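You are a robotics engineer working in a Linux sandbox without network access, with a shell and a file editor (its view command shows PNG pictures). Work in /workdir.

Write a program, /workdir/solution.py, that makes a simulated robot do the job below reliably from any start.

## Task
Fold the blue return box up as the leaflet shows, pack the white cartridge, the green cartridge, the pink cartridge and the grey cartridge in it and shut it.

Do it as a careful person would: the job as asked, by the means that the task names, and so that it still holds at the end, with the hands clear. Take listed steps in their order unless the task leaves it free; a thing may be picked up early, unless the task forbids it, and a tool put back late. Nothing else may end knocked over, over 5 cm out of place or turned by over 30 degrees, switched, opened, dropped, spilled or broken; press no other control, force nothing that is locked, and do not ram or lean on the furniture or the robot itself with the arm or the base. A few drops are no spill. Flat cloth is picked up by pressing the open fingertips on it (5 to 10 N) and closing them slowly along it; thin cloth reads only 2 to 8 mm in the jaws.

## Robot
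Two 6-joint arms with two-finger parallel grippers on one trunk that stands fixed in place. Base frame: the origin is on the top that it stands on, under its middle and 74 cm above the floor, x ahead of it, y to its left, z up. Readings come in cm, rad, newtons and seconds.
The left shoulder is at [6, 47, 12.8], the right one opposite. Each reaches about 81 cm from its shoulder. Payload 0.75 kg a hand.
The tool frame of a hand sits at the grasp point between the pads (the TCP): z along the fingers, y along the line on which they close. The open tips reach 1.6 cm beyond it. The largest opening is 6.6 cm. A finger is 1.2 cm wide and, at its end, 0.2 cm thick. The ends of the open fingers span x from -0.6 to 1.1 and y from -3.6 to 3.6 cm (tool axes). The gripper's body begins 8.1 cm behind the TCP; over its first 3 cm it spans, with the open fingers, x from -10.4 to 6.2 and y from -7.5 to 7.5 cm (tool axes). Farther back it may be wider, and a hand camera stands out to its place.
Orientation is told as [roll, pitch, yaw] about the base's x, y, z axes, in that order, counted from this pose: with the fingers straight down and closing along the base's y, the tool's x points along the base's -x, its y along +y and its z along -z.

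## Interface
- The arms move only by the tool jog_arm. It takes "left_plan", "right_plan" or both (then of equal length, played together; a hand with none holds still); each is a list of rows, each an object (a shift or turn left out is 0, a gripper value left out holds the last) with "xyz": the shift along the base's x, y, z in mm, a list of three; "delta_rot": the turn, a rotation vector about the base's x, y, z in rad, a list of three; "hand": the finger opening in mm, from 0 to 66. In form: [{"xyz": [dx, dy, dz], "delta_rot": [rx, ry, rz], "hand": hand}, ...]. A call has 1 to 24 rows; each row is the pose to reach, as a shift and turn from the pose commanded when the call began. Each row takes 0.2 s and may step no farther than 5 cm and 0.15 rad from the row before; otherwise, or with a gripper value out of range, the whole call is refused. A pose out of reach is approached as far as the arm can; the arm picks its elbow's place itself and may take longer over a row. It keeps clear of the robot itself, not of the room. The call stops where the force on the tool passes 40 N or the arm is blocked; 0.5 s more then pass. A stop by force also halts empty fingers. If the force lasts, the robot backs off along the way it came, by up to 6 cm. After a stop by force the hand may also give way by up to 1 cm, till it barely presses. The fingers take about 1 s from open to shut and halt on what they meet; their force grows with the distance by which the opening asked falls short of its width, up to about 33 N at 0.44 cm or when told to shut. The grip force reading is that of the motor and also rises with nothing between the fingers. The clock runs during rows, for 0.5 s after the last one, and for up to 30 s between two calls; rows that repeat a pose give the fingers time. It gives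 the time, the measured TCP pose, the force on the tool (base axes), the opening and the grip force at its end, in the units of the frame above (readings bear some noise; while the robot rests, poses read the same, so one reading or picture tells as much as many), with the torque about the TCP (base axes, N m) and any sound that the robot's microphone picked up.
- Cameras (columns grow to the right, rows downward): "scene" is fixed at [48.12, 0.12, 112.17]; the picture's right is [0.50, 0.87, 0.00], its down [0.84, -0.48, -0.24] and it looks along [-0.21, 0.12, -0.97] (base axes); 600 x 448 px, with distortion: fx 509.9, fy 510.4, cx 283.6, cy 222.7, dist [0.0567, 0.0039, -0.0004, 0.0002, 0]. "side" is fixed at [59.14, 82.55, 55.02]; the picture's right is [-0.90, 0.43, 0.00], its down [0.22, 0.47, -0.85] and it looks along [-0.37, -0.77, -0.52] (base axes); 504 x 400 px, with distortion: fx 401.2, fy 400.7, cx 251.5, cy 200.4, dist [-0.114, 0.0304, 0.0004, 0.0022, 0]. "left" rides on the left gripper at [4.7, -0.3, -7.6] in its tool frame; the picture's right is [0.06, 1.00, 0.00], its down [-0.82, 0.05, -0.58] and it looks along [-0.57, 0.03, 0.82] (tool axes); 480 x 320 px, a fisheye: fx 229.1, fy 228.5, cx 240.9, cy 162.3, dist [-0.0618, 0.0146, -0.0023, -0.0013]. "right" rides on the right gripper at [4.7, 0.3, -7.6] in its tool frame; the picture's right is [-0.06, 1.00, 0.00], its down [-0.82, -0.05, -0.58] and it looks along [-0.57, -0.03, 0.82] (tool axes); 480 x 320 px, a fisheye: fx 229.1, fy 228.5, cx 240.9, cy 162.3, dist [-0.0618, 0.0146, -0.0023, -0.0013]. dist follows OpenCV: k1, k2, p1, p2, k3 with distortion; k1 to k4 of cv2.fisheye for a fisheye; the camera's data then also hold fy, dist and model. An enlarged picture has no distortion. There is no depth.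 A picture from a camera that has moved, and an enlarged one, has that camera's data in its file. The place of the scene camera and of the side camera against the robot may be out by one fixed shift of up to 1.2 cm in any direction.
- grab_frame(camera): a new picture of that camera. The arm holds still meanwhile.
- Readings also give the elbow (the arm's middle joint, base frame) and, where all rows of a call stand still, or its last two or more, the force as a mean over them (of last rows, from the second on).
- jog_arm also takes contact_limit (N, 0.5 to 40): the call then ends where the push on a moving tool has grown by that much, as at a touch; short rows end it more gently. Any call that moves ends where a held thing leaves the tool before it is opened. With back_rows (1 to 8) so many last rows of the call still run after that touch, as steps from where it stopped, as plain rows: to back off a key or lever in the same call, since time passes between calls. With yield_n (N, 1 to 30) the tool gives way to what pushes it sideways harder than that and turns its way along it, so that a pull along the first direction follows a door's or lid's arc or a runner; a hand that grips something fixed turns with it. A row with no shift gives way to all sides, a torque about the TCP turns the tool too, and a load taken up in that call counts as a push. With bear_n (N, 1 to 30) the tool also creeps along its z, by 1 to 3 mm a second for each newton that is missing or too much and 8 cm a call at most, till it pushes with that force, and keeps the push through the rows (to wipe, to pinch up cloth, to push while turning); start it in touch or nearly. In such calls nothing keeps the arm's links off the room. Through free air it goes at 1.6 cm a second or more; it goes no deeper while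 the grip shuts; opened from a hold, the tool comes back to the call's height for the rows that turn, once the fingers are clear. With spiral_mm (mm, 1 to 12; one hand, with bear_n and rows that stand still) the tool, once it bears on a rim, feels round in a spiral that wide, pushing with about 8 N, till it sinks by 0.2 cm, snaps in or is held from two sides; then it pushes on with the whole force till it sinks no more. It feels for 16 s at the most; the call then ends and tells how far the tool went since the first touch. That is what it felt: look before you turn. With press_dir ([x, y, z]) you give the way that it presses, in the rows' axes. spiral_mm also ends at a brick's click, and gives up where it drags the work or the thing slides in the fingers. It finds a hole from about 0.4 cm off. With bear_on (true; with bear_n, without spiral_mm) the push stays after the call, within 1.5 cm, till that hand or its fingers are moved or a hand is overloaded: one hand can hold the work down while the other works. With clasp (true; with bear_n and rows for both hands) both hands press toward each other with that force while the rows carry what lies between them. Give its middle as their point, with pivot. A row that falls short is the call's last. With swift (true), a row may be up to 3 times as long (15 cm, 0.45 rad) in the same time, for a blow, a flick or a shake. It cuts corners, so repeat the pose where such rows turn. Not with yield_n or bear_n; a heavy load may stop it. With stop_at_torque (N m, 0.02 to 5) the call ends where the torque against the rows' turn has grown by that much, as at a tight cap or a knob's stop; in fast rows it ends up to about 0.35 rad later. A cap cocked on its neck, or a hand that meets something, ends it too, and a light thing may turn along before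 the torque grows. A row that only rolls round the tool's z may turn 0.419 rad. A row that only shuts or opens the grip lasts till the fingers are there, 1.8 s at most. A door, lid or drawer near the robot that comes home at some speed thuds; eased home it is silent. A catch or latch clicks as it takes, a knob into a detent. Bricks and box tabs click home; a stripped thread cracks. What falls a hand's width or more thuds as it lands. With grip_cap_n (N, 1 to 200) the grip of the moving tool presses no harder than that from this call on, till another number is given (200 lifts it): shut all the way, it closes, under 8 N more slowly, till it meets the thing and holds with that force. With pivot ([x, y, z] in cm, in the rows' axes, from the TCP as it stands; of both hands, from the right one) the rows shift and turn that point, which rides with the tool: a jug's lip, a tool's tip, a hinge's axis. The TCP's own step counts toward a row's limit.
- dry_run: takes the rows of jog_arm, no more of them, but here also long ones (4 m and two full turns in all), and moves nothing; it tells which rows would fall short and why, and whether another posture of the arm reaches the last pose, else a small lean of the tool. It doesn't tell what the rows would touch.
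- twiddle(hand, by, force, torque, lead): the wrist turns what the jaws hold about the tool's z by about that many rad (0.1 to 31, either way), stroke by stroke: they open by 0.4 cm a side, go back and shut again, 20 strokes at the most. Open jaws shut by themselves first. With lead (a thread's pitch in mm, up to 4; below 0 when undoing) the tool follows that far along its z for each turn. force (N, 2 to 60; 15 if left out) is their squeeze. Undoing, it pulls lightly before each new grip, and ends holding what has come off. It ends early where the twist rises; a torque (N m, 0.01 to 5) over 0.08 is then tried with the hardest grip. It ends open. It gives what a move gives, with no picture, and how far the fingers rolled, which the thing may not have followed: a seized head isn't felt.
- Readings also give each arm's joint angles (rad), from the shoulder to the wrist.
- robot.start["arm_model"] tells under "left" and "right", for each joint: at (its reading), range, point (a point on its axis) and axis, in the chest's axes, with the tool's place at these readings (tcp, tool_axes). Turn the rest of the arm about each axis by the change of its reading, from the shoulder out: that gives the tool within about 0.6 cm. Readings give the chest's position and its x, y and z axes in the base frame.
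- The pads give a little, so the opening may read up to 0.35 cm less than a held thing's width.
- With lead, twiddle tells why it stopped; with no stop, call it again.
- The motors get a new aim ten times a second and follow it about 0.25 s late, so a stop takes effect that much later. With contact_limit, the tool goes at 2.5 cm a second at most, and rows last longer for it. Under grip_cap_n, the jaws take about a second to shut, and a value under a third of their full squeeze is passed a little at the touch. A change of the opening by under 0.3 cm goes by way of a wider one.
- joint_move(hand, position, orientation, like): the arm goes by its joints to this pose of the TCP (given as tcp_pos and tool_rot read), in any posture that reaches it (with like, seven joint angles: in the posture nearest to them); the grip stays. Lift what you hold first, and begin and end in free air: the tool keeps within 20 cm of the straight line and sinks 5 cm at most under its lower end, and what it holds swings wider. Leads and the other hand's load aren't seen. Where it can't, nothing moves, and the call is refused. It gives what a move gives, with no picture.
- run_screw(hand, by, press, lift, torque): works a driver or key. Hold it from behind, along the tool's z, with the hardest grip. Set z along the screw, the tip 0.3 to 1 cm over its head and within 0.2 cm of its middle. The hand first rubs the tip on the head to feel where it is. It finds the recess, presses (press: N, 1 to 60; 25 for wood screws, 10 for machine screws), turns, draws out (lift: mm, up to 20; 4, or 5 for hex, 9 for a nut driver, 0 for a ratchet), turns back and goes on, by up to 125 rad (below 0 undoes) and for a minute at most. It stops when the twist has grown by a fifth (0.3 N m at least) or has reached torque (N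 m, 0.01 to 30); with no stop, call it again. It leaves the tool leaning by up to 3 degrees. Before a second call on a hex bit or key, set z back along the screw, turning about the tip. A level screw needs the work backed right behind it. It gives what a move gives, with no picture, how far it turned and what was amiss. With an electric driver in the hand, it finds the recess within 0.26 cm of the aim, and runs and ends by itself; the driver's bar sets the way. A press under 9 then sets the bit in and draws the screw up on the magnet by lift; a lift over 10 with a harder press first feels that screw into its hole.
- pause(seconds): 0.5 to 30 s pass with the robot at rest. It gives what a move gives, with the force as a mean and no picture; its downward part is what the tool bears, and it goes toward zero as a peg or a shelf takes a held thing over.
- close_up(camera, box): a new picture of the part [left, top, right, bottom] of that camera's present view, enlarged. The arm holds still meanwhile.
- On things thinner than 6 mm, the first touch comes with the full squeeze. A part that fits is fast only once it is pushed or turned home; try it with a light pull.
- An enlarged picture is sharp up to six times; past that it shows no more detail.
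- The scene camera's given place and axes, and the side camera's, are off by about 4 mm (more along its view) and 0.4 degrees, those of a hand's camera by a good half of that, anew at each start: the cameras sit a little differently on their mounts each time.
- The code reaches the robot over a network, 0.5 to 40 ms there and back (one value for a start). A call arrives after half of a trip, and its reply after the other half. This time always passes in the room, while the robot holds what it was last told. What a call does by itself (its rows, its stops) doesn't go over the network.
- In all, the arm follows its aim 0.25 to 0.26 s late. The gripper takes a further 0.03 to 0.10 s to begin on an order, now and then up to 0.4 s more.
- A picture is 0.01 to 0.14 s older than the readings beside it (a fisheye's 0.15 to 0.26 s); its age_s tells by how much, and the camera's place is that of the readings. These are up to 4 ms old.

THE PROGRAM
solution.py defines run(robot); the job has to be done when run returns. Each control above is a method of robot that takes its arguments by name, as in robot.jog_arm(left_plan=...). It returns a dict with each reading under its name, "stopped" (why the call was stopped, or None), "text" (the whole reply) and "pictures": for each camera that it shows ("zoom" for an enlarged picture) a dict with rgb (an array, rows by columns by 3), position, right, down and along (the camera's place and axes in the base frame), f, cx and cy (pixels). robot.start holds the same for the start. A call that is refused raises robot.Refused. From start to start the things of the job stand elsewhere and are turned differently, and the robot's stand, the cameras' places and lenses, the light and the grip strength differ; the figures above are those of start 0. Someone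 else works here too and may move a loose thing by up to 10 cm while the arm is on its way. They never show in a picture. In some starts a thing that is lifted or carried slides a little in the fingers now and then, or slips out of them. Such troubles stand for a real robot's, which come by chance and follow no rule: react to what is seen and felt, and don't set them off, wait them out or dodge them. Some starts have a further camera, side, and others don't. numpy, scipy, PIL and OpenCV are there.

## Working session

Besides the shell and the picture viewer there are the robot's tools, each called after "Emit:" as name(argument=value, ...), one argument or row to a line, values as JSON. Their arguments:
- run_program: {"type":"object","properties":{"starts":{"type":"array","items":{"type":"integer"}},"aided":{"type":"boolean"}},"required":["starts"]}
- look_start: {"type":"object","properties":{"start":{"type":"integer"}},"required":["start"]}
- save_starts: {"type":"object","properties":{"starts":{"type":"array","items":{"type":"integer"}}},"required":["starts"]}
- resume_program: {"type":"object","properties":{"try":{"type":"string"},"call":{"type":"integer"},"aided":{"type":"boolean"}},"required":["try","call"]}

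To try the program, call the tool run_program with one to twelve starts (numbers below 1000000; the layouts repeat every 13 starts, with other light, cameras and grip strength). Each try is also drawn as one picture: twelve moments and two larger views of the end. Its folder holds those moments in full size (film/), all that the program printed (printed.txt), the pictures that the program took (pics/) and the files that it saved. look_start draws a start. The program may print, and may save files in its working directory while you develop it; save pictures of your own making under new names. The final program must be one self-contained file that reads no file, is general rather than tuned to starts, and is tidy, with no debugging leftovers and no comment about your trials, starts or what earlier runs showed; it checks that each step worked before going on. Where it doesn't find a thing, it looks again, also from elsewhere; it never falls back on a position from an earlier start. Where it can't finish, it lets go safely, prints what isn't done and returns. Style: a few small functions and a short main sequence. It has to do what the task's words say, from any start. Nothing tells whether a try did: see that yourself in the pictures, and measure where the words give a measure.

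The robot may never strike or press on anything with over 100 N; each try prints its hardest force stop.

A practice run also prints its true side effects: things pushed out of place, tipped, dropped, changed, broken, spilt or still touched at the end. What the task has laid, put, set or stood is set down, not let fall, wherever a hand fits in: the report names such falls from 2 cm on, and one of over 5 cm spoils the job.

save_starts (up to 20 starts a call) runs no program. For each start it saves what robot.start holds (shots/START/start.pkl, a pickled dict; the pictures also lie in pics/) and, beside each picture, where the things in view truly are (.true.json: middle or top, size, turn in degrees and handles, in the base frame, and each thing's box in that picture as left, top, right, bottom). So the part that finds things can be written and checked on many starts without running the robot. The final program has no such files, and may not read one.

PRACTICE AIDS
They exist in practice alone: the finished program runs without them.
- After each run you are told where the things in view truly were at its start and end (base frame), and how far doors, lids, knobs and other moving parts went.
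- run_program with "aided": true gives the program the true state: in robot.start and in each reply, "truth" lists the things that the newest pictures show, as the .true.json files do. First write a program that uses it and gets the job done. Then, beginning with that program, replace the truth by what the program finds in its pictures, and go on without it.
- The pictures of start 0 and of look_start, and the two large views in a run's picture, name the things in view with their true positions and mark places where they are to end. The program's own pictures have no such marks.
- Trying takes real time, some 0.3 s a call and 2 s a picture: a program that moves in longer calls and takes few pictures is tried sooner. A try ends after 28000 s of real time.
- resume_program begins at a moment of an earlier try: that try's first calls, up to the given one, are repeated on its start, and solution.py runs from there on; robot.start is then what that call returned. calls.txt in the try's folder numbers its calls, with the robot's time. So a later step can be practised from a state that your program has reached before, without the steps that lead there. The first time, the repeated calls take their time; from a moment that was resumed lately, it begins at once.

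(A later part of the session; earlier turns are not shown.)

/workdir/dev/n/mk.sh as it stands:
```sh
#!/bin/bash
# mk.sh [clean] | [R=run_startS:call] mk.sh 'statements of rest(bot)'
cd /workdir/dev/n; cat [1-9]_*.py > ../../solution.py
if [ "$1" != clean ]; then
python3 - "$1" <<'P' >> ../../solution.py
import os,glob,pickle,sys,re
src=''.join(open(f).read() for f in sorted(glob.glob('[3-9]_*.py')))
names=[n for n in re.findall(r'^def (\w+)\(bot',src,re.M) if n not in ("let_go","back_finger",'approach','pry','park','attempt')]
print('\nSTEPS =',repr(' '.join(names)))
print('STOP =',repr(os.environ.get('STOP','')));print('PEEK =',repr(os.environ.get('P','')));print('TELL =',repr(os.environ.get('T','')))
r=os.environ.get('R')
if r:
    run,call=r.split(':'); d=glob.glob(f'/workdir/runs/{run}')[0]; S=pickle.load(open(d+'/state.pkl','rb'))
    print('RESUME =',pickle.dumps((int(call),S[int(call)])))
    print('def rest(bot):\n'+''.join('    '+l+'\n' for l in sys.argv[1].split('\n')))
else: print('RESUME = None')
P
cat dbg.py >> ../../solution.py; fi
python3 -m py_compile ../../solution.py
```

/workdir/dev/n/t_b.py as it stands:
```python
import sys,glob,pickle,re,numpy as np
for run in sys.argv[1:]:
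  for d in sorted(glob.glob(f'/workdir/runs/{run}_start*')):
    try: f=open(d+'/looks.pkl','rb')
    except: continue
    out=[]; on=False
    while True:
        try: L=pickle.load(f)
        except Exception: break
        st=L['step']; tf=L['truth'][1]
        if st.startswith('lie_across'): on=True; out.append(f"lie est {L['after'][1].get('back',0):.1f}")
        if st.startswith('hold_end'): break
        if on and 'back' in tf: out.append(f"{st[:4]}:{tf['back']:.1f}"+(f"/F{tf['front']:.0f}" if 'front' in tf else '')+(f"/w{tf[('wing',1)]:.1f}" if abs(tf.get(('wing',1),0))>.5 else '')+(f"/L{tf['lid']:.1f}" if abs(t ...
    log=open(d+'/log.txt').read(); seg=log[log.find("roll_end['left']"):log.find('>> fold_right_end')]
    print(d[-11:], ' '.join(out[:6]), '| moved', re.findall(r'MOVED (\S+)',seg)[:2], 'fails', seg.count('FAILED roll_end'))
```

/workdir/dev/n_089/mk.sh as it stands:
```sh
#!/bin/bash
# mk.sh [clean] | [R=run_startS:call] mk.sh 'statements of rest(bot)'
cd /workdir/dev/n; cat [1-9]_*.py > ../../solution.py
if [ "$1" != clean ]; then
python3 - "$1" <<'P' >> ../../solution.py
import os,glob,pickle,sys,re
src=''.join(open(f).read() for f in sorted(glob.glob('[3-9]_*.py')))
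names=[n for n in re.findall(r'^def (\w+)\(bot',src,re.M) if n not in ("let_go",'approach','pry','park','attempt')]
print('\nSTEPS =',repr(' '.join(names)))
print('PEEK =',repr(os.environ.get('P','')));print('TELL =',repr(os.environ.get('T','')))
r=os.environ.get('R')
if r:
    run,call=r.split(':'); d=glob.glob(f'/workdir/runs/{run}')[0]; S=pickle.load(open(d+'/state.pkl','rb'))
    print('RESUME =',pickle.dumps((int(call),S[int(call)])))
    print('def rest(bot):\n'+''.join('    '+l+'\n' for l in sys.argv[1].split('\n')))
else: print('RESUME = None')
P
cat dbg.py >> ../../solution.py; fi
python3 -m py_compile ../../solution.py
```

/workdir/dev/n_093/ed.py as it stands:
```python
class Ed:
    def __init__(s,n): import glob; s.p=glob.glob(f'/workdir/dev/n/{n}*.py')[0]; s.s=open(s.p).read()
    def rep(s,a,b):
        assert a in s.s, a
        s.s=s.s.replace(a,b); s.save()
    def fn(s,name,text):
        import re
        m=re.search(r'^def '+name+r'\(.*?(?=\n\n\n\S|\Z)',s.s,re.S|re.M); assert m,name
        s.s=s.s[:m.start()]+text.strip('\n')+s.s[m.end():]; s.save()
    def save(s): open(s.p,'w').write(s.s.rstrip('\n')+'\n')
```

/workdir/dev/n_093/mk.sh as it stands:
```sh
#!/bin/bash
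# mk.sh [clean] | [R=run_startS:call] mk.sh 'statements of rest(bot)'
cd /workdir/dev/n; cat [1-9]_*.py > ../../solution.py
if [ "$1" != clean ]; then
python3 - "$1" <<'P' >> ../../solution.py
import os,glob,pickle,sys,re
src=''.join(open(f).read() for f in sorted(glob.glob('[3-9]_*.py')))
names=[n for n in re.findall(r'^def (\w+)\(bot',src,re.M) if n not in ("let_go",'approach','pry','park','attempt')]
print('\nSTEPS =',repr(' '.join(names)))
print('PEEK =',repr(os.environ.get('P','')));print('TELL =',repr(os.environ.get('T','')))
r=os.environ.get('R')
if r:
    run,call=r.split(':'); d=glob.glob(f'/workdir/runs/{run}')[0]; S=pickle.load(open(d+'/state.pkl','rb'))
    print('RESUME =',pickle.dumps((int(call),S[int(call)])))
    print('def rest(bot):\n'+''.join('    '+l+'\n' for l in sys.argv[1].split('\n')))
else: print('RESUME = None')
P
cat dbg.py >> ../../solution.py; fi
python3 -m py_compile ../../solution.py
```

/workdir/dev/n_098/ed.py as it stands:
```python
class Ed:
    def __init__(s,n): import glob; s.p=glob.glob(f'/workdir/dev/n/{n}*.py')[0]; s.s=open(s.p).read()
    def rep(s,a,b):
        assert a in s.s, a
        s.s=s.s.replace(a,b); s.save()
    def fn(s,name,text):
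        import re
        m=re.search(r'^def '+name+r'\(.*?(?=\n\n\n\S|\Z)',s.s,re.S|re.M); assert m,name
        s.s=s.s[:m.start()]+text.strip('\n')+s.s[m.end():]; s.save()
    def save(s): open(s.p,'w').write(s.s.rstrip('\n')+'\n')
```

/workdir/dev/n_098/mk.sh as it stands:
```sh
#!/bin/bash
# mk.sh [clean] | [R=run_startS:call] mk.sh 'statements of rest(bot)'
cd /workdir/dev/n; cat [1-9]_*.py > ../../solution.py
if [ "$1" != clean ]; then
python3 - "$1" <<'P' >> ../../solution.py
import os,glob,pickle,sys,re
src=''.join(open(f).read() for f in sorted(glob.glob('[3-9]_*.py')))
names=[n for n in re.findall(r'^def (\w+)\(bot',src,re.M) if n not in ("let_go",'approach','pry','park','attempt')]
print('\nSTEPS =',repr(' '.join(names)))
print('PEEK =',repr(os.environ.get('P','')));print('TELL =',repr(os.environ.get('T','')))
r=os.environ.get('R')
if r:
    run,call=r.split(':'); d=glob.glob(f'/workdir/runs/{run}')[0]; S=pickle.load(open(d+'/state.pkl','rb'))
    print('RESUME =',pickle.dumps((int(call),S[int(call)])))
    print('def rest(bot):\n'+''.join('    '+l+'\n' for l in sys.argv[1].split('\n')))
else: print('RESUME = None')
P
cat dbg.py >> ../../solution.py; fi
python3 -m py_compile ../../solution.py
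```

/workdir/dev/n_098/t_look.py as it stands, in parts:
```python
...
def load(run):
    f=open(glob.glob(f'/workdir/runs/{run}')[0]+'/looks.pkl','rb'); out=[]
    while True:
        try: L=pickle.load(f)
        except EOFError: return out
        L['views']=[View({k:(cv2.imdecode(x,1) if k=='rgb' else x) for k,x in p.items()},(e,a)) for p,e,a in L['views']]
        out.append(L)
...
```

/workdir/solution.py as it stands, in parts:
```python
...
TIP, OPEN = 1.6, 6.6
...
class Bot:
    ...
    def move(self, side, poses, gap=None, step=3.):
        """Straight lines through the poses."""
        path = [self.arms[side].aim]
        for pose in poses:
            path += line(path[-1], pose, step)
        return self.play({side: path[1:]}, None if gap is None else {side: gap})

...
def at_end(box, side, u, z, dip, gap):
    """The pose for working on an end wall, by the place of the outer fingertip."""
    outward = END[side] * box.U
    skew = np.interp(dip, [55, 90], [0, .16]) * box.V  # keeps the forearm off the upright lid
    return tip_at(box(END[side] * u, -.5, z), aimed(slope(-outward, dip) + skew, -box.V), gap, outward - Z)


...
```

```bash
cd /workdir/dev/n; python3 t_b.py 105; for d in /workdir/runs/105_start*; do echo "== $(basename $d)"; ./lg.sh $(basename $d) | awk '/lie_across/{on=1} on&&/  ease| ease |FAILED|passed|MOVED|heard/{print} /roll_end/{r=1} r&&/ tell /{last=$0} r&&/ grip 0.0 | bear 18/{sub(/.*oti/,"   oti",last); print last}' | cut -c1-150 | head -12; done
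```

```text
105_start51 lie est 92.5 lie_:92.0/F92 crea:92.0 crea:92.0/F90 crea:92.0/F89 lift:88.4/F84 | moved [] fails 0
105_start55 lie est 91.6 crea:92.0/w1.2 crea:92.0/w1.2 lift:89.7/F85 lift:89.8/F85 look:90.0/F85 | moved [] fails 3
105_start58 lie est 89.7 crea:92.0 crea:92.0 lift:89.7/F84 lift:89.7/F84 look:89.9/F84 | moved [] fails 0
105_start61 lie est 83.0 lie est 84.2 lie_:91.8/F92 crea:92.1/F92/w1.2 crea:92.1/F91/w1.2 lift:89.6/F86 | moved [] fails 0
105_start64 lie est 93.3 lie_:92.1/F91 crea:92.1/F89/w1.2 crea:92.1/F88/w1.1 lift:89.3/F83 lift:89.5/F83 | moved [] fails 0
105_start65 lie est 90.6 lie_:91.7/F91 crea:92.1/F91/w1.2 crea:92.1/F90/w1.2 lift:89.5/F85 lift:89.6/F85 | moved ['2.3'] fails 1
105_start74 lie est 90.7 crea:92.0/w1.1 crea:92.1/w1.1 crea:92.0/w1.1 lift:89.0/F85 lift:89.0/F85 | moved [] fails 0
105_start75 lie est 90.6 lie_:92.1/F92 crea:92.1/F92/w1.2 crea:92.1/F90/w1.2 lift:89.1/F85 lift:89.1/F85 | moved [] fails 0
105_start76 lie est 90.6 crea:92.0/w1.3 crea:92.1/w1.2 lift:89.7/F85 lift:89.7/F85 look:90.0/F85 | moved [] fails 0
105_start79 lie est 94.0 lie_:92.0/F91 crea:92.0/w1.3 crea:92.0/F89/w1.2 lift:89.0 lift:89.1 | moved [] fails 0
105_start80 lie est 86.1 crea:92.0/w1.3 crea:92.1/w1.2 crea:92.0/w1.2 lift:88.8/F85 lift:88.8/F85 | moved [] fails 0
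105_start82 lie est 90.1 lie_:92.0/F92 crea:92.0/w1.1 crea:92.1/F91/w1.1 lift:89.5/F86 lift:89.5/F86 | moved [] fails 0
== 105_start51
295 ease before r tip [-8.6 0.3 6.9] F [-3 -2 14] gap 5.65 roll -0.8 FB 88.6 92.0 ears 78.3 75.5
298 ease after r tip [-8.6 0.2 7.1] F [1 -0 12] gap 6.51 roll -1.2 FB 84.0 88.4 ears 78.6 75.5
   oti 90/69/111 FB -/- wL -/- ears 90/90
375 ! heard: click, click
   oti 90/80/100 FB -/- wL -/- ears 90/90 CLICK
== 105_start55
299 ease before r tip [-8.8 -0.1 7] F [-5 -0 13] gap 5.7 roll -0.8 FB None 92.0 ears 71.4 76.4
302 ease after r tip [-8.8 -0.3 7.1] F [-3 1 14] gap 6.48 roll -1.4 FB None 89.6 ears 71.1 76.1
   oti 90/54/124 FB -/- wL -/- ears 90/90
   oti 90/60/120 FB -/- wL -/- ears 90/90
393 FAILED roll_end the end wall springs open
446 FAILED roll_end the end wall springs open
501 FAILED roll_end the end wall springs open
501 FAILED fold_left_end the end wall springs open
== 105_start58
302 ease before r tip [-8.7 0.3 6.9] F [-3 0 13] gap 5.74 roll -0.1 FB None 92.0 ears 76.5 79.1
305 ease after r tip [-8.7 0.2 7.1] F [-4 -2 12] gap 6.49 roll -0.9 FB None 89.4 ears 76.1 79.1
   oti 90/68/112 FB -/- wL -/- ears 90/90
375 ! heard: click, click
   oti 90/80/100 FB -/- wL -/- ears 90/90 CLICK
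== 105_start61
248 FAILED lie_across_ears the back wall is not upright
284 ease before r tip [-8.7 0 6.8] F [-2 -1 14] gap 5.71 roll -0.8 FB 90.7 92.1 ears 69.4 71.8
287 ease after r tip [-8.8 -0.1 6.9] F [-1 -2 12] gap 6.5 roll -1.3 FB 85.7 89.4 ears 69.1 71.8
   oti 90/70/110 FB -/- wL -/- ears 90/90
365 ! heard: click, click
   oti 90/81/99 FB -/- wL -/- ears 90/90 CLICK
== 105_start64
280 ease before r tip [-8.6 0.1 6.9] F [-1 0 12] gap 5.65 roll -0.7 FB 87.7 92.1 ears 74.2 72.3
283 ease after r tip [-8.6 -0 7.1] F [-2 -2 11] gap 6.47 roll -1.3 FB 83.0 89.1 ears 73.8 72.3
   oti 90/68/112 FB -/- wL -/- ears 90/90
   oti 90/78/102 FB -/- wL -/- ears 90/90
378 ! heard: click, click
== 105_start65
278 ease before r tip [-8.8 0.2 6.7] F [-2 -2 12] gap 5.7 roll -0.2 FB 90.2 92.1 ears 69.8 71.1
281 ease after r tip [-8.8 0.1 6.9] F [-5 -3 14] gap 6.54 roll -1.0 FB 85.2 89.5 ears 69.9 71.7
303 ! stopped in row 3 (left hand): the force on the tool passed its limit at 43 N (the readings are from after the stop)
350 look l [29.5 -7.9 84.4] MOVED 2.3 i+=27/13 o+=51 t+=30/44 be-=65/116 fe-=71/106
350 FAILED roll_end the end wall springs open
   oti 90/69/111 FB -/86 wL -/- ears 90/90
400 ! heard: click, click
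   oti 90/80/101 FB -/86 wL -/- ears 90/90 CLICK
== 105_start74
319 ease before r tip [-8.7 0.2 6.7] F [-2 1 13] gap 5.72 roll -0.5 FB None 92.0 ears 77.1 74.5
322 ease after r tip [-8.7 0.1 7] F [-3 -1 14] gap 6.48 roll -1.0 FB None 89.0 ears 77.2 74.3
   oti 90/69/111 FB -/- wL -/- ears 90/90
394 ! heard: click, click
   oti 90/80/100 FB -/- wL -/- ears 90/90 CLICK
== 105_start75
282 ease before r tip [-8.6 0.2 7] F [-1 -1 12] gap 5.67 roll -0.4 FB 89.9 92.1 ears 73.5 73.8
285 ease after r tip [-8.6 0.1 7.2] F [-4 -4 14] gap 6.53 roll -1.0 FB 84.9 88.9 ears 73.1 73.8
   oti 90/70/110 FB -/- wL -/- ears 90/90
361 ! heard: click, click
   oti 90/80/100 FB -/- wL -/- ears 90/90 CLICK
== 105_start76
267 ease before r tip [-8.8 -0 6.9] F [-3 -1 11] gap 5.74 roll -0.6 FB None 92.1 ears 77.2 75.1
270 ease after r tip [-8.8 -0.1 7] F [-3 -2 13] gap 6.55 roll -1.2 FB None 89.5 ears 77.1 75.0
   oti 90/66/114 FB -/- wL -/- ears 90/90
347 ! heard: click, click
   oti 90/80/100 FB -/- wL -/- ears 90/90 CLICK
== 105_start79
287 ease before r tip [-8.6 0 6.9] F [-4 -1 13] gap 5.62 roll -0.6 FB 89.0 92.0 ears 73.6 77.1
290 ease after r tip [-8.6 -0 7.1] F [-4 -2 11] gap 6.53 roll -1.2 FB None 88.9 ears 73.2 76.9
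   oti 90/69/111 FB -/- wL -/- ears 90/90
367 ! heard: click, click
   oti 90/80/100 FB -/- wL -/- ears 90/90 CLICK
== 105_start80
286 ease before r tip [-8.8 0.2 6.9] F [-2 0 12] gap 5.7 roll -0.5 FB None 92.0 ears 80.0 73.9
289 ease after r tip [-8.8 0.1 7.1] F [0 -0 11] gap 6.51 roll -0.8 FB None 88.8 ears 80.2 73.7
   oti 90/68/112 FB -/- wL -/- ears 90/90
363 ! heard: click, click
   oti 90/80/100 FB -/- wL -/- ears 90/90 CLICK
== 105_start82
305 ease before r tip [-8.7 0.4 6.9] F [-3 -1 11] gap 5.75 roll -0.2 FB 90.6 92.1 ears 76.2 74.9
308 ease after r tip [-8.6 0.3 7] F [-5 -3 16] gap 6.57 roll -0.8 FB 85.7 89.2 ears 75.9 74.3
   oti 90/69/111 FB -/- wL -/- ears 90/90
382 ! heard: click, click
   oti 90/80/101 FB -/- wL -/- ears 90/90 CLICK
```

```bash
cd /workdir/dev/n; cp -r /workdir/dev/n /workdir/dev/n_105
./lg.sh 105_start55 302 503 | sed 's/ wL.*ears/ ears/; s/ FB -\/-//' | cut -c1-150
```

```text
302 ease after r tip [-8.8 -0.3 7.1] F [-3 1 14] gap 6.48 roll -1.4 FB None 89.6 ears 71.1 76.1
302 >> nudge_wing[] t 433
306 >> roll_end['left'] t 439
306 >> lift_end['left'] t 439
308 look [29.4 -4 87.8] F=90/85
324 >> look_at_flap['left'] t 463
327 look l [29.4 -4 87.8] i+=26/48 o+=38 t+=25/1
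332 tell l tip [24.2 -0.4 5.4] F [3 1 4] gap 5.49 f 0.0 [-0.2 -0.1 0.2] oti 39/1/48 FB -/90 ears -/-
338 look l [29.4 -4.1 87.8] o+=38/39
341 tell l tip [18.5 -0.5 5.3] F [-8 6 3] gap 5.49 f 0.0 [-0.2 -0 0.2] oti 39/1/48 ears 87/86
344 tell l tip [14.8 -0.6 5.4] F [-7 8 5] gap 5.51 f 0.8 [-0.2 -0 0.2] oti 56/6/77 ears 87/88
347 tell l tip [12.6 -0.6 6.1] F [-8 9 4] gap 5.49 f 0.6 [-0.2 -0 0.2] oti 74/5/67 ears 87/89
350 tell l tip [10.2 -0.5 6.1] F [-7 9 2] gap 5.49 f 0.0 [-0.2 -0 0.2] oti 89/5/66 ears 89/90
353 tell l tip [9.6 -0.5 5.1] F [-8 10 2] gap 4.64 f 1.8 [-0.2 -0 0.2] oti 82/10/101 ears 88/89
356 tell l tip [10 -0.6 5] F [-9 12 2] gap 4.22 f 0.2 [-0.2 -0 0.2] oti 81/10/114 ears 88/89
359 tell l tip [9.8 -0.6 5] F [-8 10 6] gap 3.95 f 0.8 [-0.2 -0 0.2] oti 83/9/116 ears 89/89
362 tell l tip [9.8 -0.5 3.6] F [-10 13 0] gap 3.99 f 1.0 [-0.2 -0 0.2] oti 88/9/132 ears 89/90
365 tell l tip [10 -0.5 3.1] F [-10 15 2] gap 3.83 f 0.6 [-0.2 -0 0.2] oti 90/9/140 ears 90/90
368 tell l tip [10.4 -0.3 2.6] F [-10 12 2] gap 3.57 f 1.5 [-0.2 0.2 0.2] oti 90/20/137 ears 90/90
369 ! stopped in row 4 (left hand): the held thing left the tool
371 tell l tip [10.7 -0.2 2.4] F [3 -6 1] gap 2.59 f 1.1 [-0.2 0.3 0.2] oti 90/38/128 ears 90/90
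374 tell l tip [10.8 -0.7 3.2] F [7 -10 1] gap 1.2 f 21.0 tilt 2 [0 0.2 -0.8] oti 90/54/124 ears 90/90
374 grip 0.0 l tip [10.8 -0.7 3.2] F [7 -10 1] gap 1.2
377 tell l tip [10.9 -0.7 3.2] F [11 -15 1] gap 1.14 f 11.9 tilt 2 [0 0.2 -0.8] oti 90/59/121 ears 90/90
377 grip 0 l tip [10.9 -0.7 3.2] F [11 -15 1] gap 1.14
380 tell l tip [10.9 -1 1.7] F [3 -0 16] gap 1.26 f 11.3 [0 -0 -0.8] oti 90/60/120 ears 90/90
380 bear 18 l tip [10.9 -1 1.7] F [3 -0 16] gap 1.26
381 lag [-0.3 0 1.3] l tip [10.6 -0.9 3] F [-6 13 -1] gap 1.01
384 tell l tip [10.4 -0.8 2.9] F [2 -1 2] gap 4.04 f 0.3 tilt 1 [0 -0 -0.8] oti 89/44/114 ears 90/90
384 lag [-0.4 0.2 1.2] l tip [10.4 -0.8 2.9] F [2 -1 2] gap 4.04
384 grip 4.01 l tip [10.4 -0.8 2.9] F [2 -1 2] gap 4.04
387 tell l tip [10.7 -0.2 9.4] F [8 -13 -2] gap 4.01 f 0.0 tilt 1 [-0.1 0.2 0.2] oti 52/32/80 ears 87/88
390 tell l tip [22.7 -0 10.3] F [0 -2 6] gap 6.61 f 0.0 tilt 1 [-0.1 0.2 0.2] oti -/32/80 FB 87/92 ears -/-
390 >> look_at_flap['left', '.'] t 508
393 look l [29.4 -3.9 87.8] tilt 1 L=0 i+=61/80 o+=47 t+=47/32 be-=67/73 fe-=67/67
393 FAILED roll_end the end wall springs open
393 >> roll_end['left'] t 509
395 look [29.4 -4 87.8] tilt 1 L=0/-1
398 tell l tip [24.3 -0.6 6] F [3 0 5] gap 5.51 f 0.0 tilt 1 [0 0.1 0.2] oti 52/32/- FB 87/92 ears -/-
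405 look l [29.4 -3.9 87.8] tilt 1 o+=47/52
408 tell l tip [18.3 -0.4 5.9] F [-8 6 2] gap 5.51 f 0.1 tilt 1 [0 0.1 0.2] oti 52/32/80 ears 87/88
411 tell l tip [14.7 -0.5 5.8] F [-7 8 4] gap 5.51 f 0.1 tilt 1 [0 0.1 0.2] oti 52/32/80 ears 87/88
414 tell l tip [12.4 -0.5 6.1] F [-8 8 3] gap 5.51 f 0.0 tilt 1 [0 0.1 0.2] oti 52/32/80 ears 87/88
417 tell l tip [10 -0.7 5.9] F [-9 12 3] gap 5.52 f 1.1 tilt 1 [0 0.1 0.2] oti 80/32/80 ears 88/89
420 tell l tip [9.6 -0.6 4.8] F [-10 12 1] gap 4.4 f 1.4 tilt 1 [0 0.1 0.2] oti 83/33/86 ears 89/89
423 tell l tip [9.8 -0.6 5] F [-8 12 -0] gap 4.29 f 0.1 [0 0.1 0.2] oti 80/34/90 ears 89/89
424 ! stopped in row 4 (left hand): the held thing left the tool
426 tell l tip [9.8 -0.7 4.9] F [6 -8 3] gap 4.11 f 5.0 [0 0.1 0.2] oti 82/22/104 ears 89/89
429 tell l tip [9.7 -0.8 4.8] F [-8 16 2] gap 4.21 f 3.6 [0.1 0.1 -0.8] oti 83/25/104 ears 89/89
429 lag [-0.2 -0.2 1.2] l tip [9.7 -0.8 4.8] F [-8 16 2] gap 4.21
432 tell l tip [9.7 -0.7 4.6] F [-8 14 4] gap 4.03 f 4.0 [0.1 0.1 -0.8] oti 85/20/114 ears 89/90
432 lag [-0.4 -0.2 1.4] l tip [9.7 -0.7 4.6] F [-8 14 4] gap 4.03
435 tell l tip [9.8 -0.8 4.6] F [-7 8 9] gap 3.98 f 10.7 [0.1 0.1 -0.8] oti 86/18/117 ears 89/90
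435 lag [-0.9 -0.2 2.1] l tip [9.8 -0.8 4.6] F [-7 8 9] gap 3.98
439 tell l tip [9.6 -0.9 5.2] F [-2 4 -5] gap 6.58 f 0.1 tilt 1 [0.2 0.1 -0.8] oti 81/33/93 ears 89/89
439 grip 6.6 l tip [9.6 -0.9 5.2] F [-2 4 -5] gap 6.58
443 tell l tip [22.9 -1 11] F [1 -2 5] gap 6.58 f 0.1 [0.2 0.1 -0.8] oti -/32/80 FB 88/92 ears -/-
443 lag [-0.2 -0.4 1.3] l tip [22.9 -1 11] F [1 -2 5] gap 6.58
443 >> look_at_flap['left', '.'] t 543
446 look l [29.5 -3.8 87.2] L=-1 i+=63/80 o+=48 t+=49/32
446 FAILED roll_end the end wall springs open
446 >> roll_end['left'] t 544
451 tell l tip [24.4 -0.2 6] F [1 -0 5] gap 5.49 f 0.1 [0.2 -0 -0.2] oti 52/32/- FB 89/92 ears -/-
461 tell l tip [18.4 -0.4 5.8] F [-8 8 2] gap 5.49 f 0.0 [0.2 -0 -0.2] oti 52/32/80 ears 87/88
464 tell l tip [14.7 -0.5 5.7] F [-7 7 4] gap 5.49 f 0.1 [0.2 -0 -0.2] oti 52/32/80 ears 87/88
467 tell l tip [12.4 -0.4 6] F [-7 9 2] gap 5.49 f 0.1 [0.2 -0 -0.2] oti 52/32/80 ears 87/88
470 tell l tip [10.1 -0.6 5.8] F [-8 10 3] gap 5.56 f 0.7 [0.2 -0 -0.2] oti 78/32/80 ears 89/89
473 tell l tip [9.6 -0.5 4.8] F [-9 12 1] gap 4.41 f 0.9 tilt 1 [0.2 -0 -0.2] oti 81/33/88 ears 89/89
476 tell l tip [9.9 -0.6 5] F [-8 12 -1] gap 4.22 f 0.2 [0.2 -0 -0.2] oti 79/29/95 ears 89/89
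479 tell l tip [9.8 -0.6 5.1] F [-7 12 6] gap 4.11 f 4.6 [0.2 -0 -0.2] oti 81/18/107 ears 89/89
482 tell l tip [9.5 -0.6 4.3] F [-7 10 6] gap 4.03 f 0.8 [0.2 -0 -0.2] oti 85/22/112 ears 89/90
485 tell l tip [9.5 -0.7 4.1] F [-8 11 8] gap 4.1 f 5.8 [0.2 -0 -0.2] oti 86/20/117 ears 89/90
485 lag [-0.6 -0.1 1] l tip [9.5 -0.7 4.1] F [-8 11 8] gap 4.1
488 tell l tip [9.6 -0.7 4.1] F [-6 6 12] gap 4.1 f 10.3 [0.2 -0 -0.2] oti 87/18/121 ears 89/90
488 lag [-1 -0.1 1.6] l tip [9.6 -0.7 4.1] F [-6 6 12] gap 4.1
492 tell l tip [9.6 -0.8 4.2] F [5 -8 -0] gap 6.6 f 0.1 [0.2 -0 -0.2] oti 84/34/99 ears 89/89
492 grip 6.6 l tip [9.6 -0.8 4.2] F [5 -8 -0] gap 6.6
495 tell l tip [11.3 -0.7 9.1] F [12 -17 1] gap 6.6 f 0.1 [0.2 -0 -0.2] oti 52/32/80 ears 87/88
498 tell l tip [23.1 -0.7 10] F [1 -1 5] gap 6.6 f 0.0 [0.2 -0 -0.2] oti -/32/80 FB 89/92 ears -/-
498 >> look_at_flap['left', '.'] t 579
501 look l [29.3 -3.7 87.2] L=-3 i+=62/80 o+=49 t+=50/32
501 FAILED roll_end the end wall springs open
501 FAILED fold_left_end the end wall springs open
503 grip 6.6 l tip [23 -1 10.1] F [0 0 -7] gap 6.6
```

```bash
cd /workdir/dev/n; ./lg.sh 105_start65 281 352 | sed 's/ wL.*ears/ ears/; s/ FB -\/-//' | cut -c1-150; for s in 76 51 75; do echo == $s;  ./lg.sh 105_start$s | awk '/roll_end/{r=1} r' | sed 's/ wL.*//; s/ FB -\/-//' | grep -v ">>\|lag" | head -19 | cut -c1-120; done
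```

```text
281 ease after r tip [-8.8 0.1 6.9] F [-5 -3 14] gap 6.54 roll -1.0 FB 85.2 89.5 ears 69.9 71.7
281 >> nudge_wing[] t 403
288 >> roll_end['left'] t 411
288 >> lift_end['left'] t 411
290 look [28.9 -4 88.4] F=90/85
303 ! stopped in row 3 (left hand): the force on the tool passed its limit at 43 N (the readings are from after the stop)
303 lag [2.9 -0.5 -1] l tip [23 -1 4.6] F [4 -3 3] gap 6.43
304 lag [0.8 1.1 -1.5] l tip [8.9 0.6 9.6] F [-7 12 11] gap 6.42
305 lag [0.8 1.2 -2.2] l tip [25.9 0.8 7.4] F [10 -6 -5] gap 6.57
305 >> look_at_flap['left'] t 433
308 look l [29 -5.7 87.5] L=2/-1 i+=8/12 o+=27 be-=65/86 fe-=71/77
313 tell l tip [24.2 -0.6 3.5] F [3 0 4] gap 5.48 f 0.0 [0 -0 -0.5] oti 27/6/12 FB 84/88 ears -/-
318 look l [29 -5.7 87.4] o+=27/27
321 tell l tip [18.4 -0.3 4.2] F [-7 8 3] gap 5.48 f 0.1 [-0 -0 -0.4] oti 45/7/14 ears 87/85
324 tell l tip [14.8 -0.4 4.5] F [-9 11 6] gap 5.55 f 0.6 [-0 -0 -0.4] oti 72/7/13 ears 87/88
327 tell l tip [12.7 -0.4 5.7] F [-1 3 -8] gap 5.43 f 0.1 tilt 2 [-0 -0 -0.4] oti 87/7/13 ears 89/89
330 tell l tip [10.7 -1 5.7] F [-5 17 2] gap 5.38 f 0.1 tilt 2 [0.3 -1.6 -2.4] oti 90/11/13 FB -/88 ears 91/90
333 tell l tip [10 -1.3 5.8] F [-7 20 11] gap 4.51 f 0.0 [0.4 -2.2 -2.4] oti 91/46/13 FB -/88 ears 101/120
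333 lag [0.5 -0.7 0.8] l tip [10 -1.3 5.8] F [-7 20 11] gap 4.51
336 tell l tip [10 -1.3 6.2] F [-4 10 12] gap 4.18 f 0.1 [0.4 -2.2 -2.4] oti 91/82/12 FB -/88 ears 96/108
336 lag [0.1 -0.7 1.2] l tip [10 -1.3 6.2] F [-4 10 12] gap 4.18
339 tell l tip [9.9 -1.3 6.5] F [-6 16 16] gap 3.9 f 0.1 [0.4 -2.2 -2.4] oti 91/83/12 FB -/88 ears 96/106
339 lag [-0.1 -0.7 2.1] l tip [9.9 -1.3 6.5] F [-6 16 16] gap 3.9
343 tell l tip [10.2 -1.5 6.8] F [2 -1 2] gap 6.55 f 0.0 [0.5 -2.3 -3.4] oti 90/67/15 FB -/88 ears 91/90
343 grip 6.6 l tip [10.2 -1.5 6.8] F [2 -1 2] gap 6.55
347 tell l tip [22.9 -0.7 10.1] F [2 -2 5] gap 6.57 f 0.0 [0.4 -2.2 -3.4] oti -/44/13 FB 83/88 ears -/-
347 >> look_at_flap['left', '.'] t 463
350 look l [29.5 -7.9 84.4] MOVED 2.3 i+=27/13 o+=51 t+=30/44 be-=65/116 fe-=71/106
350 FAILED roll_end the end wall springs open
350 >> roll_end['left'] t 464
== 76
278 look [29.2 -3.9 87.7] F=90/85
295 look l [29.3 -4 86.9] L=-2 i+=13/14 o+=46
297 look [29.1 -4 87.1] err [-0.4 0.1 0.1]
300 tell l tip [24.2 -0.2 6] F [2 2 6] gap 5.51 f 0.2 [0.4 -0.1 -0.1] oti -/7/14 FB 85/90
307 look l [29.2 -3.9 86.7] o+=46/47
310 tell l tip [18.4 -0.4 5.5] F [-7 7 4] gap 5.51 f 0.2 [0.2 -0.1 0.3] oti 48/7/14
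313 tell l tip [14.8 -0.5 5.5] F [-6 8 3] gap 5.51 f 0.0 [0.2 -0.1 0.3] oti 73/7/14
316 tell l tip [12.6 -0.5 5.8] F [-6 9 3] gap 5.49 f 0.1 [0.2 -0.1 0.3] oti 89/7/14
319 tell l tip [10.3 -0.9 5.8] F [-6 11 6] gap 5.49 f 0.1 [0.4 -0.3 -0.7] oti 91/36/28
322 tell l tip [9.6 -0.8 5] F [-6 9 5] gap 4.65 f 1.3 [0.4 -0.3 -0.7] oti 90/72/32
325 tell l tip [9.9 -0.8 4.9] F [-5 9 2] gap 4.19 f 0.5 [0.4 -0.3 -0.7] oti 87/91/30
328 tell l tip [9.8 -0.6 4.4] F [-7 10 3] gap 3.96 f 0.6 [0.4 -0.3 -0.7] oti 88/96/37
331 tell l tip [9.8 -0.6 3.4] F [-8 10 2] gap 3.98 f 1.0 [0.4 -0.3 -0.7] oti 89/98/48
334 tell l tip [10 -0.6 2.7] F [-7 11 1] gap 3.8 f 0.4 [0.4 -0.3 -0.7] oti 89/98/57
337 tell l tip [10.2 -0.5 2.4] F [-7 10 4] gap 3.58 f 2.1 [0.4 -0.2 -0.7] oti 89/98/63
338 ! stopped in row 4 (left hand): the held thing left the tool
340 tell l tip [10.4 -0.4 2.5] F [4 -6 1] gap 2.85 f 0.9 [0.4 0.1 -0.7] oti 89/86/78
343 tell l tip [10.6 -0.9 3.3] F [7 -5 3] gap 1.02 f 32.5 tilt 2 [0.6 -0.2 -1.7] oti 90/66/114
343 grip 0.0 l tip [10.6 -0.9 3.3] F [7 -5 3] gap 1.02
== 51
307 look [29.1 -4 85.2] err [0.1 0.3 -0.8] B=90/88 F=90/84
315 look l [29.2 -3.9 85.5] err [0 0.3 -0.5]
324 look l [29.2 -4 85.4] L=1 i+=6/13 o+=49 t+=5/4
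326 look [29.2 -3.9 85.4] err [0.1 0.3 -0.6]
329 tell l tip [24.2 -0.4 5.8] F [2 1 5] gap 5.5 f 0.2 [-0.1 -0.3 0.6] oti -/4/13 FB 84/89
335 look l [29.2 -4 85.4] err [0.1 0.3 -0.6]
338 tell l tip [18.3 -0.2 5.8] F [-8 5 3] gap 5.5 f 0.0 [-0.1 -0.3 0.6] oti 49/4/13
341 tell l tip [14.8 -0.3 5.8] F [-6 8 4] gap 5.5 f 0.1 [-0.1 -0.3 0.6] oti 70/4/13
344 tell l tip [12.6 -0.3 5.9] F [-7 8 4] gap 5.5 f 0.0 [-0.1 -0.3 0.6] oti 86/4/13
347 tell l tip [10.6 -0.7 6] F [-6 15 4] gap 5.47 f 0.1 tilt 1 [0.1 -0.4 -1.4] oti 91/28/24
350 tell l tip [9.7 -0.6 5.2] F [-7 7 4] gap 4.62 f 0.5 [0.1 -0.5 -1.4] oti 90/72/27
353 tell l tip [9.9 -0.6 5.2] F [-8 9 2] gap 4.21 f 1.0 [0.1 -0.5 -1.4] oti 89/90/26
356 tell l tip [10 -0.5 4.6] F [-8 8 3] gap 3.97 f 1.2 [0.1 -0.5 -1.4] oti 88/96/39
359 tell l tip [9.9 -0.4 3.7] F [-8 11 3] gap 3.96 f 0.9 [0.1 -0.5 -1.4] oti 89/98/50
362 tell l tip [10.2 -0.4 3] F [-3 3 3] gap 3.84 f 0.7 [0.1 -0.5 -1.4] oti 89/98/61
365 tell l tip [10.3 -0.2 2.8] F [-5 4 6] gap 3.57 f 2.5 [0 -0.2 -0.4] oti 89/98/63
368 tell l tip [10.6 -0.2 2.8] F [5 -14 5] gap 2.22 f 21.8 [0.1 0.3 -0.4] oti 90/79/87
371 tell l tip [11.1 -0.4 2.9] F [4 -9 5] gap 1.24 f 30.7 [0.2 0.3 -0.4] oti 90/69/111
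371 grip 0.0 l tip [11.1 -0.4 2.9] F [4 -9 5] gap 1.24
== 75
293 look [29.2 -4.1 88.3] B=90/89 F=90/85
309 look l [29.3 -4.1 87.9] L=-0 i+=9/11 o+=44
314 tell l tip [24.3 -0.5 6.1] F [3 0 6] gap 5.51 f 0.1 [0 0.1 -0.9] oti -/7/11 FB 85/89
321 look l [29.3 -4.1 87.9] o+=44/44
324 tell l tip [18.4 -0.2 5.7] F [-8 7 2] gap 5.51 f 0.0 [0 0 -0.9] oti 50/7/11
327 tell l tip [14.9 -0.3 5.7] F [-7 9 4] gap 5.51 f 0.0 [0 0 -0.9] oti 72/7/11
330 tell l tip [12.4 -0.3 5.9] F [-9 9 4] gap 5.51 f 0.1 [0 0 -0.9] oti 90/7/11
333 tell l tip [10.2 -0.7 5.9] F [-6 14 6] gap 5.49 f 0.0 [0.3 -0.2 -1.9] oti 91/40/23
336 tell l tip [9.4 -0.5 5.1] F [-8 9 2] gap 4.61 f 0.9 [0.3 -0.2 -1.9] oti 90/77/25
339 tell l tip [9.8 -0.5 5] F [-8 11 2] gap 4.23 f 0.9 [0.3 -0.2 -1.9] oti 88/94/24
342 tell l tip [9.8 -0.4 4.5] F [-8 12 2] gap 3.94 f 1.1 [0.3 -0.2 -1.9] oti 88/98/35
345 tell l tip [9.7 -0.3 3.5] F [-10 13 1] gap 3.92 f 1.0 [0.3 -0.2 -1.9] oti 89/98/48
348 tell l tip [10 -0.3 2.8] F [-12 16 1] gap 3.83 f 0.5 [0.3 -0.2 -1.9] oti 89/98/57
351 tell l tip [10.2 -0.3 2.6] F [-8 13 4] gap 3.62 f 1.8 [0.3 -0.2 -1.9] oti 89/98/63
354 tell l tip [10.4 -0.2 2.6] F [10 -25 6] gap 2.64 f 7.1 [0.2 0.1 -0.9] oti 89/87/77
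357 tell l tip [10.9 -0.5 2.7] F [2 -3 4] gap 1.26 f 23.3 [0.4 0.1 -1.9] oti 90/70/110
357 grip 0.0 l tip [10.9 -0.5 2.7] F [2 -3 4] gap 1.26
360 tell l tip [10.9 -0.5 2.7] F [1 -4 2] gap 1.3 f 14.3 [0.4 0.1 -1.9] oti 90/70/110
360 grip 0 l tip [10.9 -0.5 2.7] F [1 -4 2] gap 1.3
```

```bash
cd /workdir/dev/n; cat > t_fl.py <<'E'
import sys,glob,pickle
for run in sys.argv[1:]:
  for d in sorted(glob.glob(f'/workdir/runs/{run}_start*')):
    f=open(d+'/looks.pkl','rb'); out=[]; on=False; last=None
    while True:
        try: L=pickle.load(f)
        except Exception: break
        st=L['step']; tf=L['truth'][1]
        if st.startswith('pry_end'): on=True
        if st.startswith('roll_end'): break
        if on:
            s='/'.join('-' if (k,1) not in tf else f"{tf[k,1]:.0f}" for k in ('outer','top','inner'))
            est=L['after'][1].get(('outer',1),0)
            if s!=last and s!='-/-/-': out.append(f"{st[:5]}:{s}"+(f"({est:.0f})" if st[:4] in('crea','lift') else '')); last=s
    print(d[-7:],' '.join(out))
E
python3 t_fl.py 105
```

```text
start51 pry_e:-/0/-0 pry_e:0/0/-0 pry_e:0/-1/11 look_:44/4/13 drag[:44/-/- hold_:44/4/13 drag[:37/4/13 push_:37/4/- push_:34/4/- lie_a:33/-/- creas:-/4/13(32) creas:33/4/13(32) creas:-/4/13(34) lift_:-/4/12(33) look_:-/4/13
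start55 pry_e:0/0/-0 pry_e:0/-0/11 look_:43/1/12 drag[:43/-/- hold_:43/1/12 drag[:39/1/12 push_:39/1/- push_:35/-/- lie_a:34/-/- creas:-/1/12(43) creas:34/1/12(43) creas:-/1/12(28) look_:-/1/48
start58 pry_e:0/0/-0 pry_e:0/-0/10 look_:44/1/12 drag[:44/-/- hold_:44/1/12 drag[:40/1/12 push_:40/1/- push_:36/1/- lie_a:34/-/- creas:-/1/12(44) creas:34/1/12(44) creas:-/1/12(32)
start61 pry_e:0/-0/0 pry_e:0/-0/12 look_:45/7/13 drag[:45/-/- drag[:44/-/- hold_:44/7/13 drag[:40/7/13 push_:40/6/- push_:37/6/- lie_a:33/-/- creas:0/6/-(45) creas:-/-/13(10) lift_:-/6/13(10) lift_:-/6/12(10) look_:-/7/13
start64 pry_e:0/0/-0 pry_e:0/-0/12 look_:43/8/14 drag[:43/-/- hold_:43/8/13 drag[:36/8/13 push_:36/8/- push_:34/8/- lie_a:0/-/- creas:0/-/13(43) creas:-/-/13(13) lift_:-/8/13(13) look_:-/8/14
start65 pry_e:0/0/-0 pry_e:0/-0/11 look_:44/6/13 drag[:44/-/- hold_:44/6/13 drag[:40/6/13 push_:40/6/- push_:36/6/- creas:-0/6/-(43) creas:-/-/12(10) lift_:-/6/12(10)
start74 pry_e:0/-0/0 pry_e:0/0/12 look_:44/6/13 drag[:44/-/- hold_:44/6/13 drag[:41/6/13 push_:41/6/- push_:36/6/- lie_a:34/-/- creas:-/6/13(45) creas:34/6/13(45) creas:-/6/13(33)
start75 pry_e:0/-0/0 pry_e:0/-0/10 look_:45/7/11 drag[:45/-/- drag[:44/-/- hold_:44/7/11 drag[:41/7/11 push_:41/7/- push_:37/7/- creas:-0/6/-(46) creas:-/-/11(9) lift_:-/6/11(9) look_:-/7/11
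start76 pry_e:0/-0/-0 pry_e:0/0/13 look_:45/7/14 drag[:45/-/- hold_:44/7/14 drag[:41/7/14 push_:41/7/- push_:37/7/- lie_a:34/-/- creas:-/7/14(45) creas:34/7/14(45) creas:-/6/14(32) look_:-/7/14
start79 pry_e:0/0/-0 pry_e:0/-0/9 look_:44/6/10 drag[:44/-/- hold_:44/6/10 drag[:40/6/10 push_:40/6/- push_:36/6/- lie_a:33/-/- creas:-/6/10(46) creas:33/6/10(46) creas:-/6/10(32)
start80 pry_e:0/-0/0 pry_e:0/-1/10 look_:45/8/12 drag[:45/-/- hold_:44/8/12 drag[:41/8/12 push_:41/8/- push_:37/7/- lie_a:34/-/- creas:-/7/12(44) creas:34/7/12(44) creas:-/7/12(32) look_:-/8/12
start82 pry_e:0/-0/0 pry_e:0/0/12 look_:44/6/14 drag[:44/6/- hold_:44/6/14 drag[:40/6/14 push_:40/6/- push_:36/6/- lie_a:35/-/- creas:-/6/13(46) creas:35/6/13(46) creas:-/6/13(35) look_:-/6/14
```

```bash
cd /workdir/dev/n; python3 - <<'E'
from ed import Ed
e=Ed('3_')
e.rep('''    under = 22.2, 3  # a flat flap's edge would stick on the pad, so it is raised before the finger slides under it
    bot.move(side, [at_end(box, side, *point, dip, OPEN) for point in ((23, entry), under)], step=.6)
''','''    under = 22.2, 3.3, 34  # a flat flap's edge would stick on the pad, so it is raised before the finger slides under it
    bot.move(side, [at_end(box, side, *key, OPEN) for key in ((23, entry, dip), under)], step=.6)
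''')
e.rep("[(*under, dip), (19, 1, dip), *arc,","[under, (19, 1.4, 34), *arc,")
e.rep('''folds["outer", end] < 40:''','''folds["outer", end] < 23:''')
e.rep("(16.3, low, 36, 5.5)","(16.3, 3.4, 36, 5.5)")
e.rep('''folds["back"] < 84:''','''folds["back"] < 79:''')
e.rep('''"""Lifts an end's flap against the ears and bends its inner wall over, so that it springs back only halfway."""''','''"""Lifts an end's flap against the ears, so that it springs back only halfway."""''')
e.rep('''"""Pressed home, the walls lean in over the end flap's way: the right hand's fingers spread and let them out a little."""''','''"""Pressed home, the walls lean into the end flap's way: the right hand spreads its fingers to let them out."""''')
e.rep('''"""Pushes the lid's left wing back a little: on the upright back wall it is just in the end flap's way."""''','''"""Pushes the lid's left wing back a little, clear of the end flap's way."""''')
E
./mk.sh clean; cd /workdir; awk 'length>124{print FILENAME": "FNR": "length}' solution.py; python3 -m pyflakes solution.py 2>&1 | head; grep -n "DEBUG\|open(\|pickle" solution.py; wc -l solution.py; cp solution.py dev/sol_106.py
```

```text
solution.py: 912: 125
solution.py: 1288: 126
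python3.13: No module named pyflakes
1388 solution.py
```

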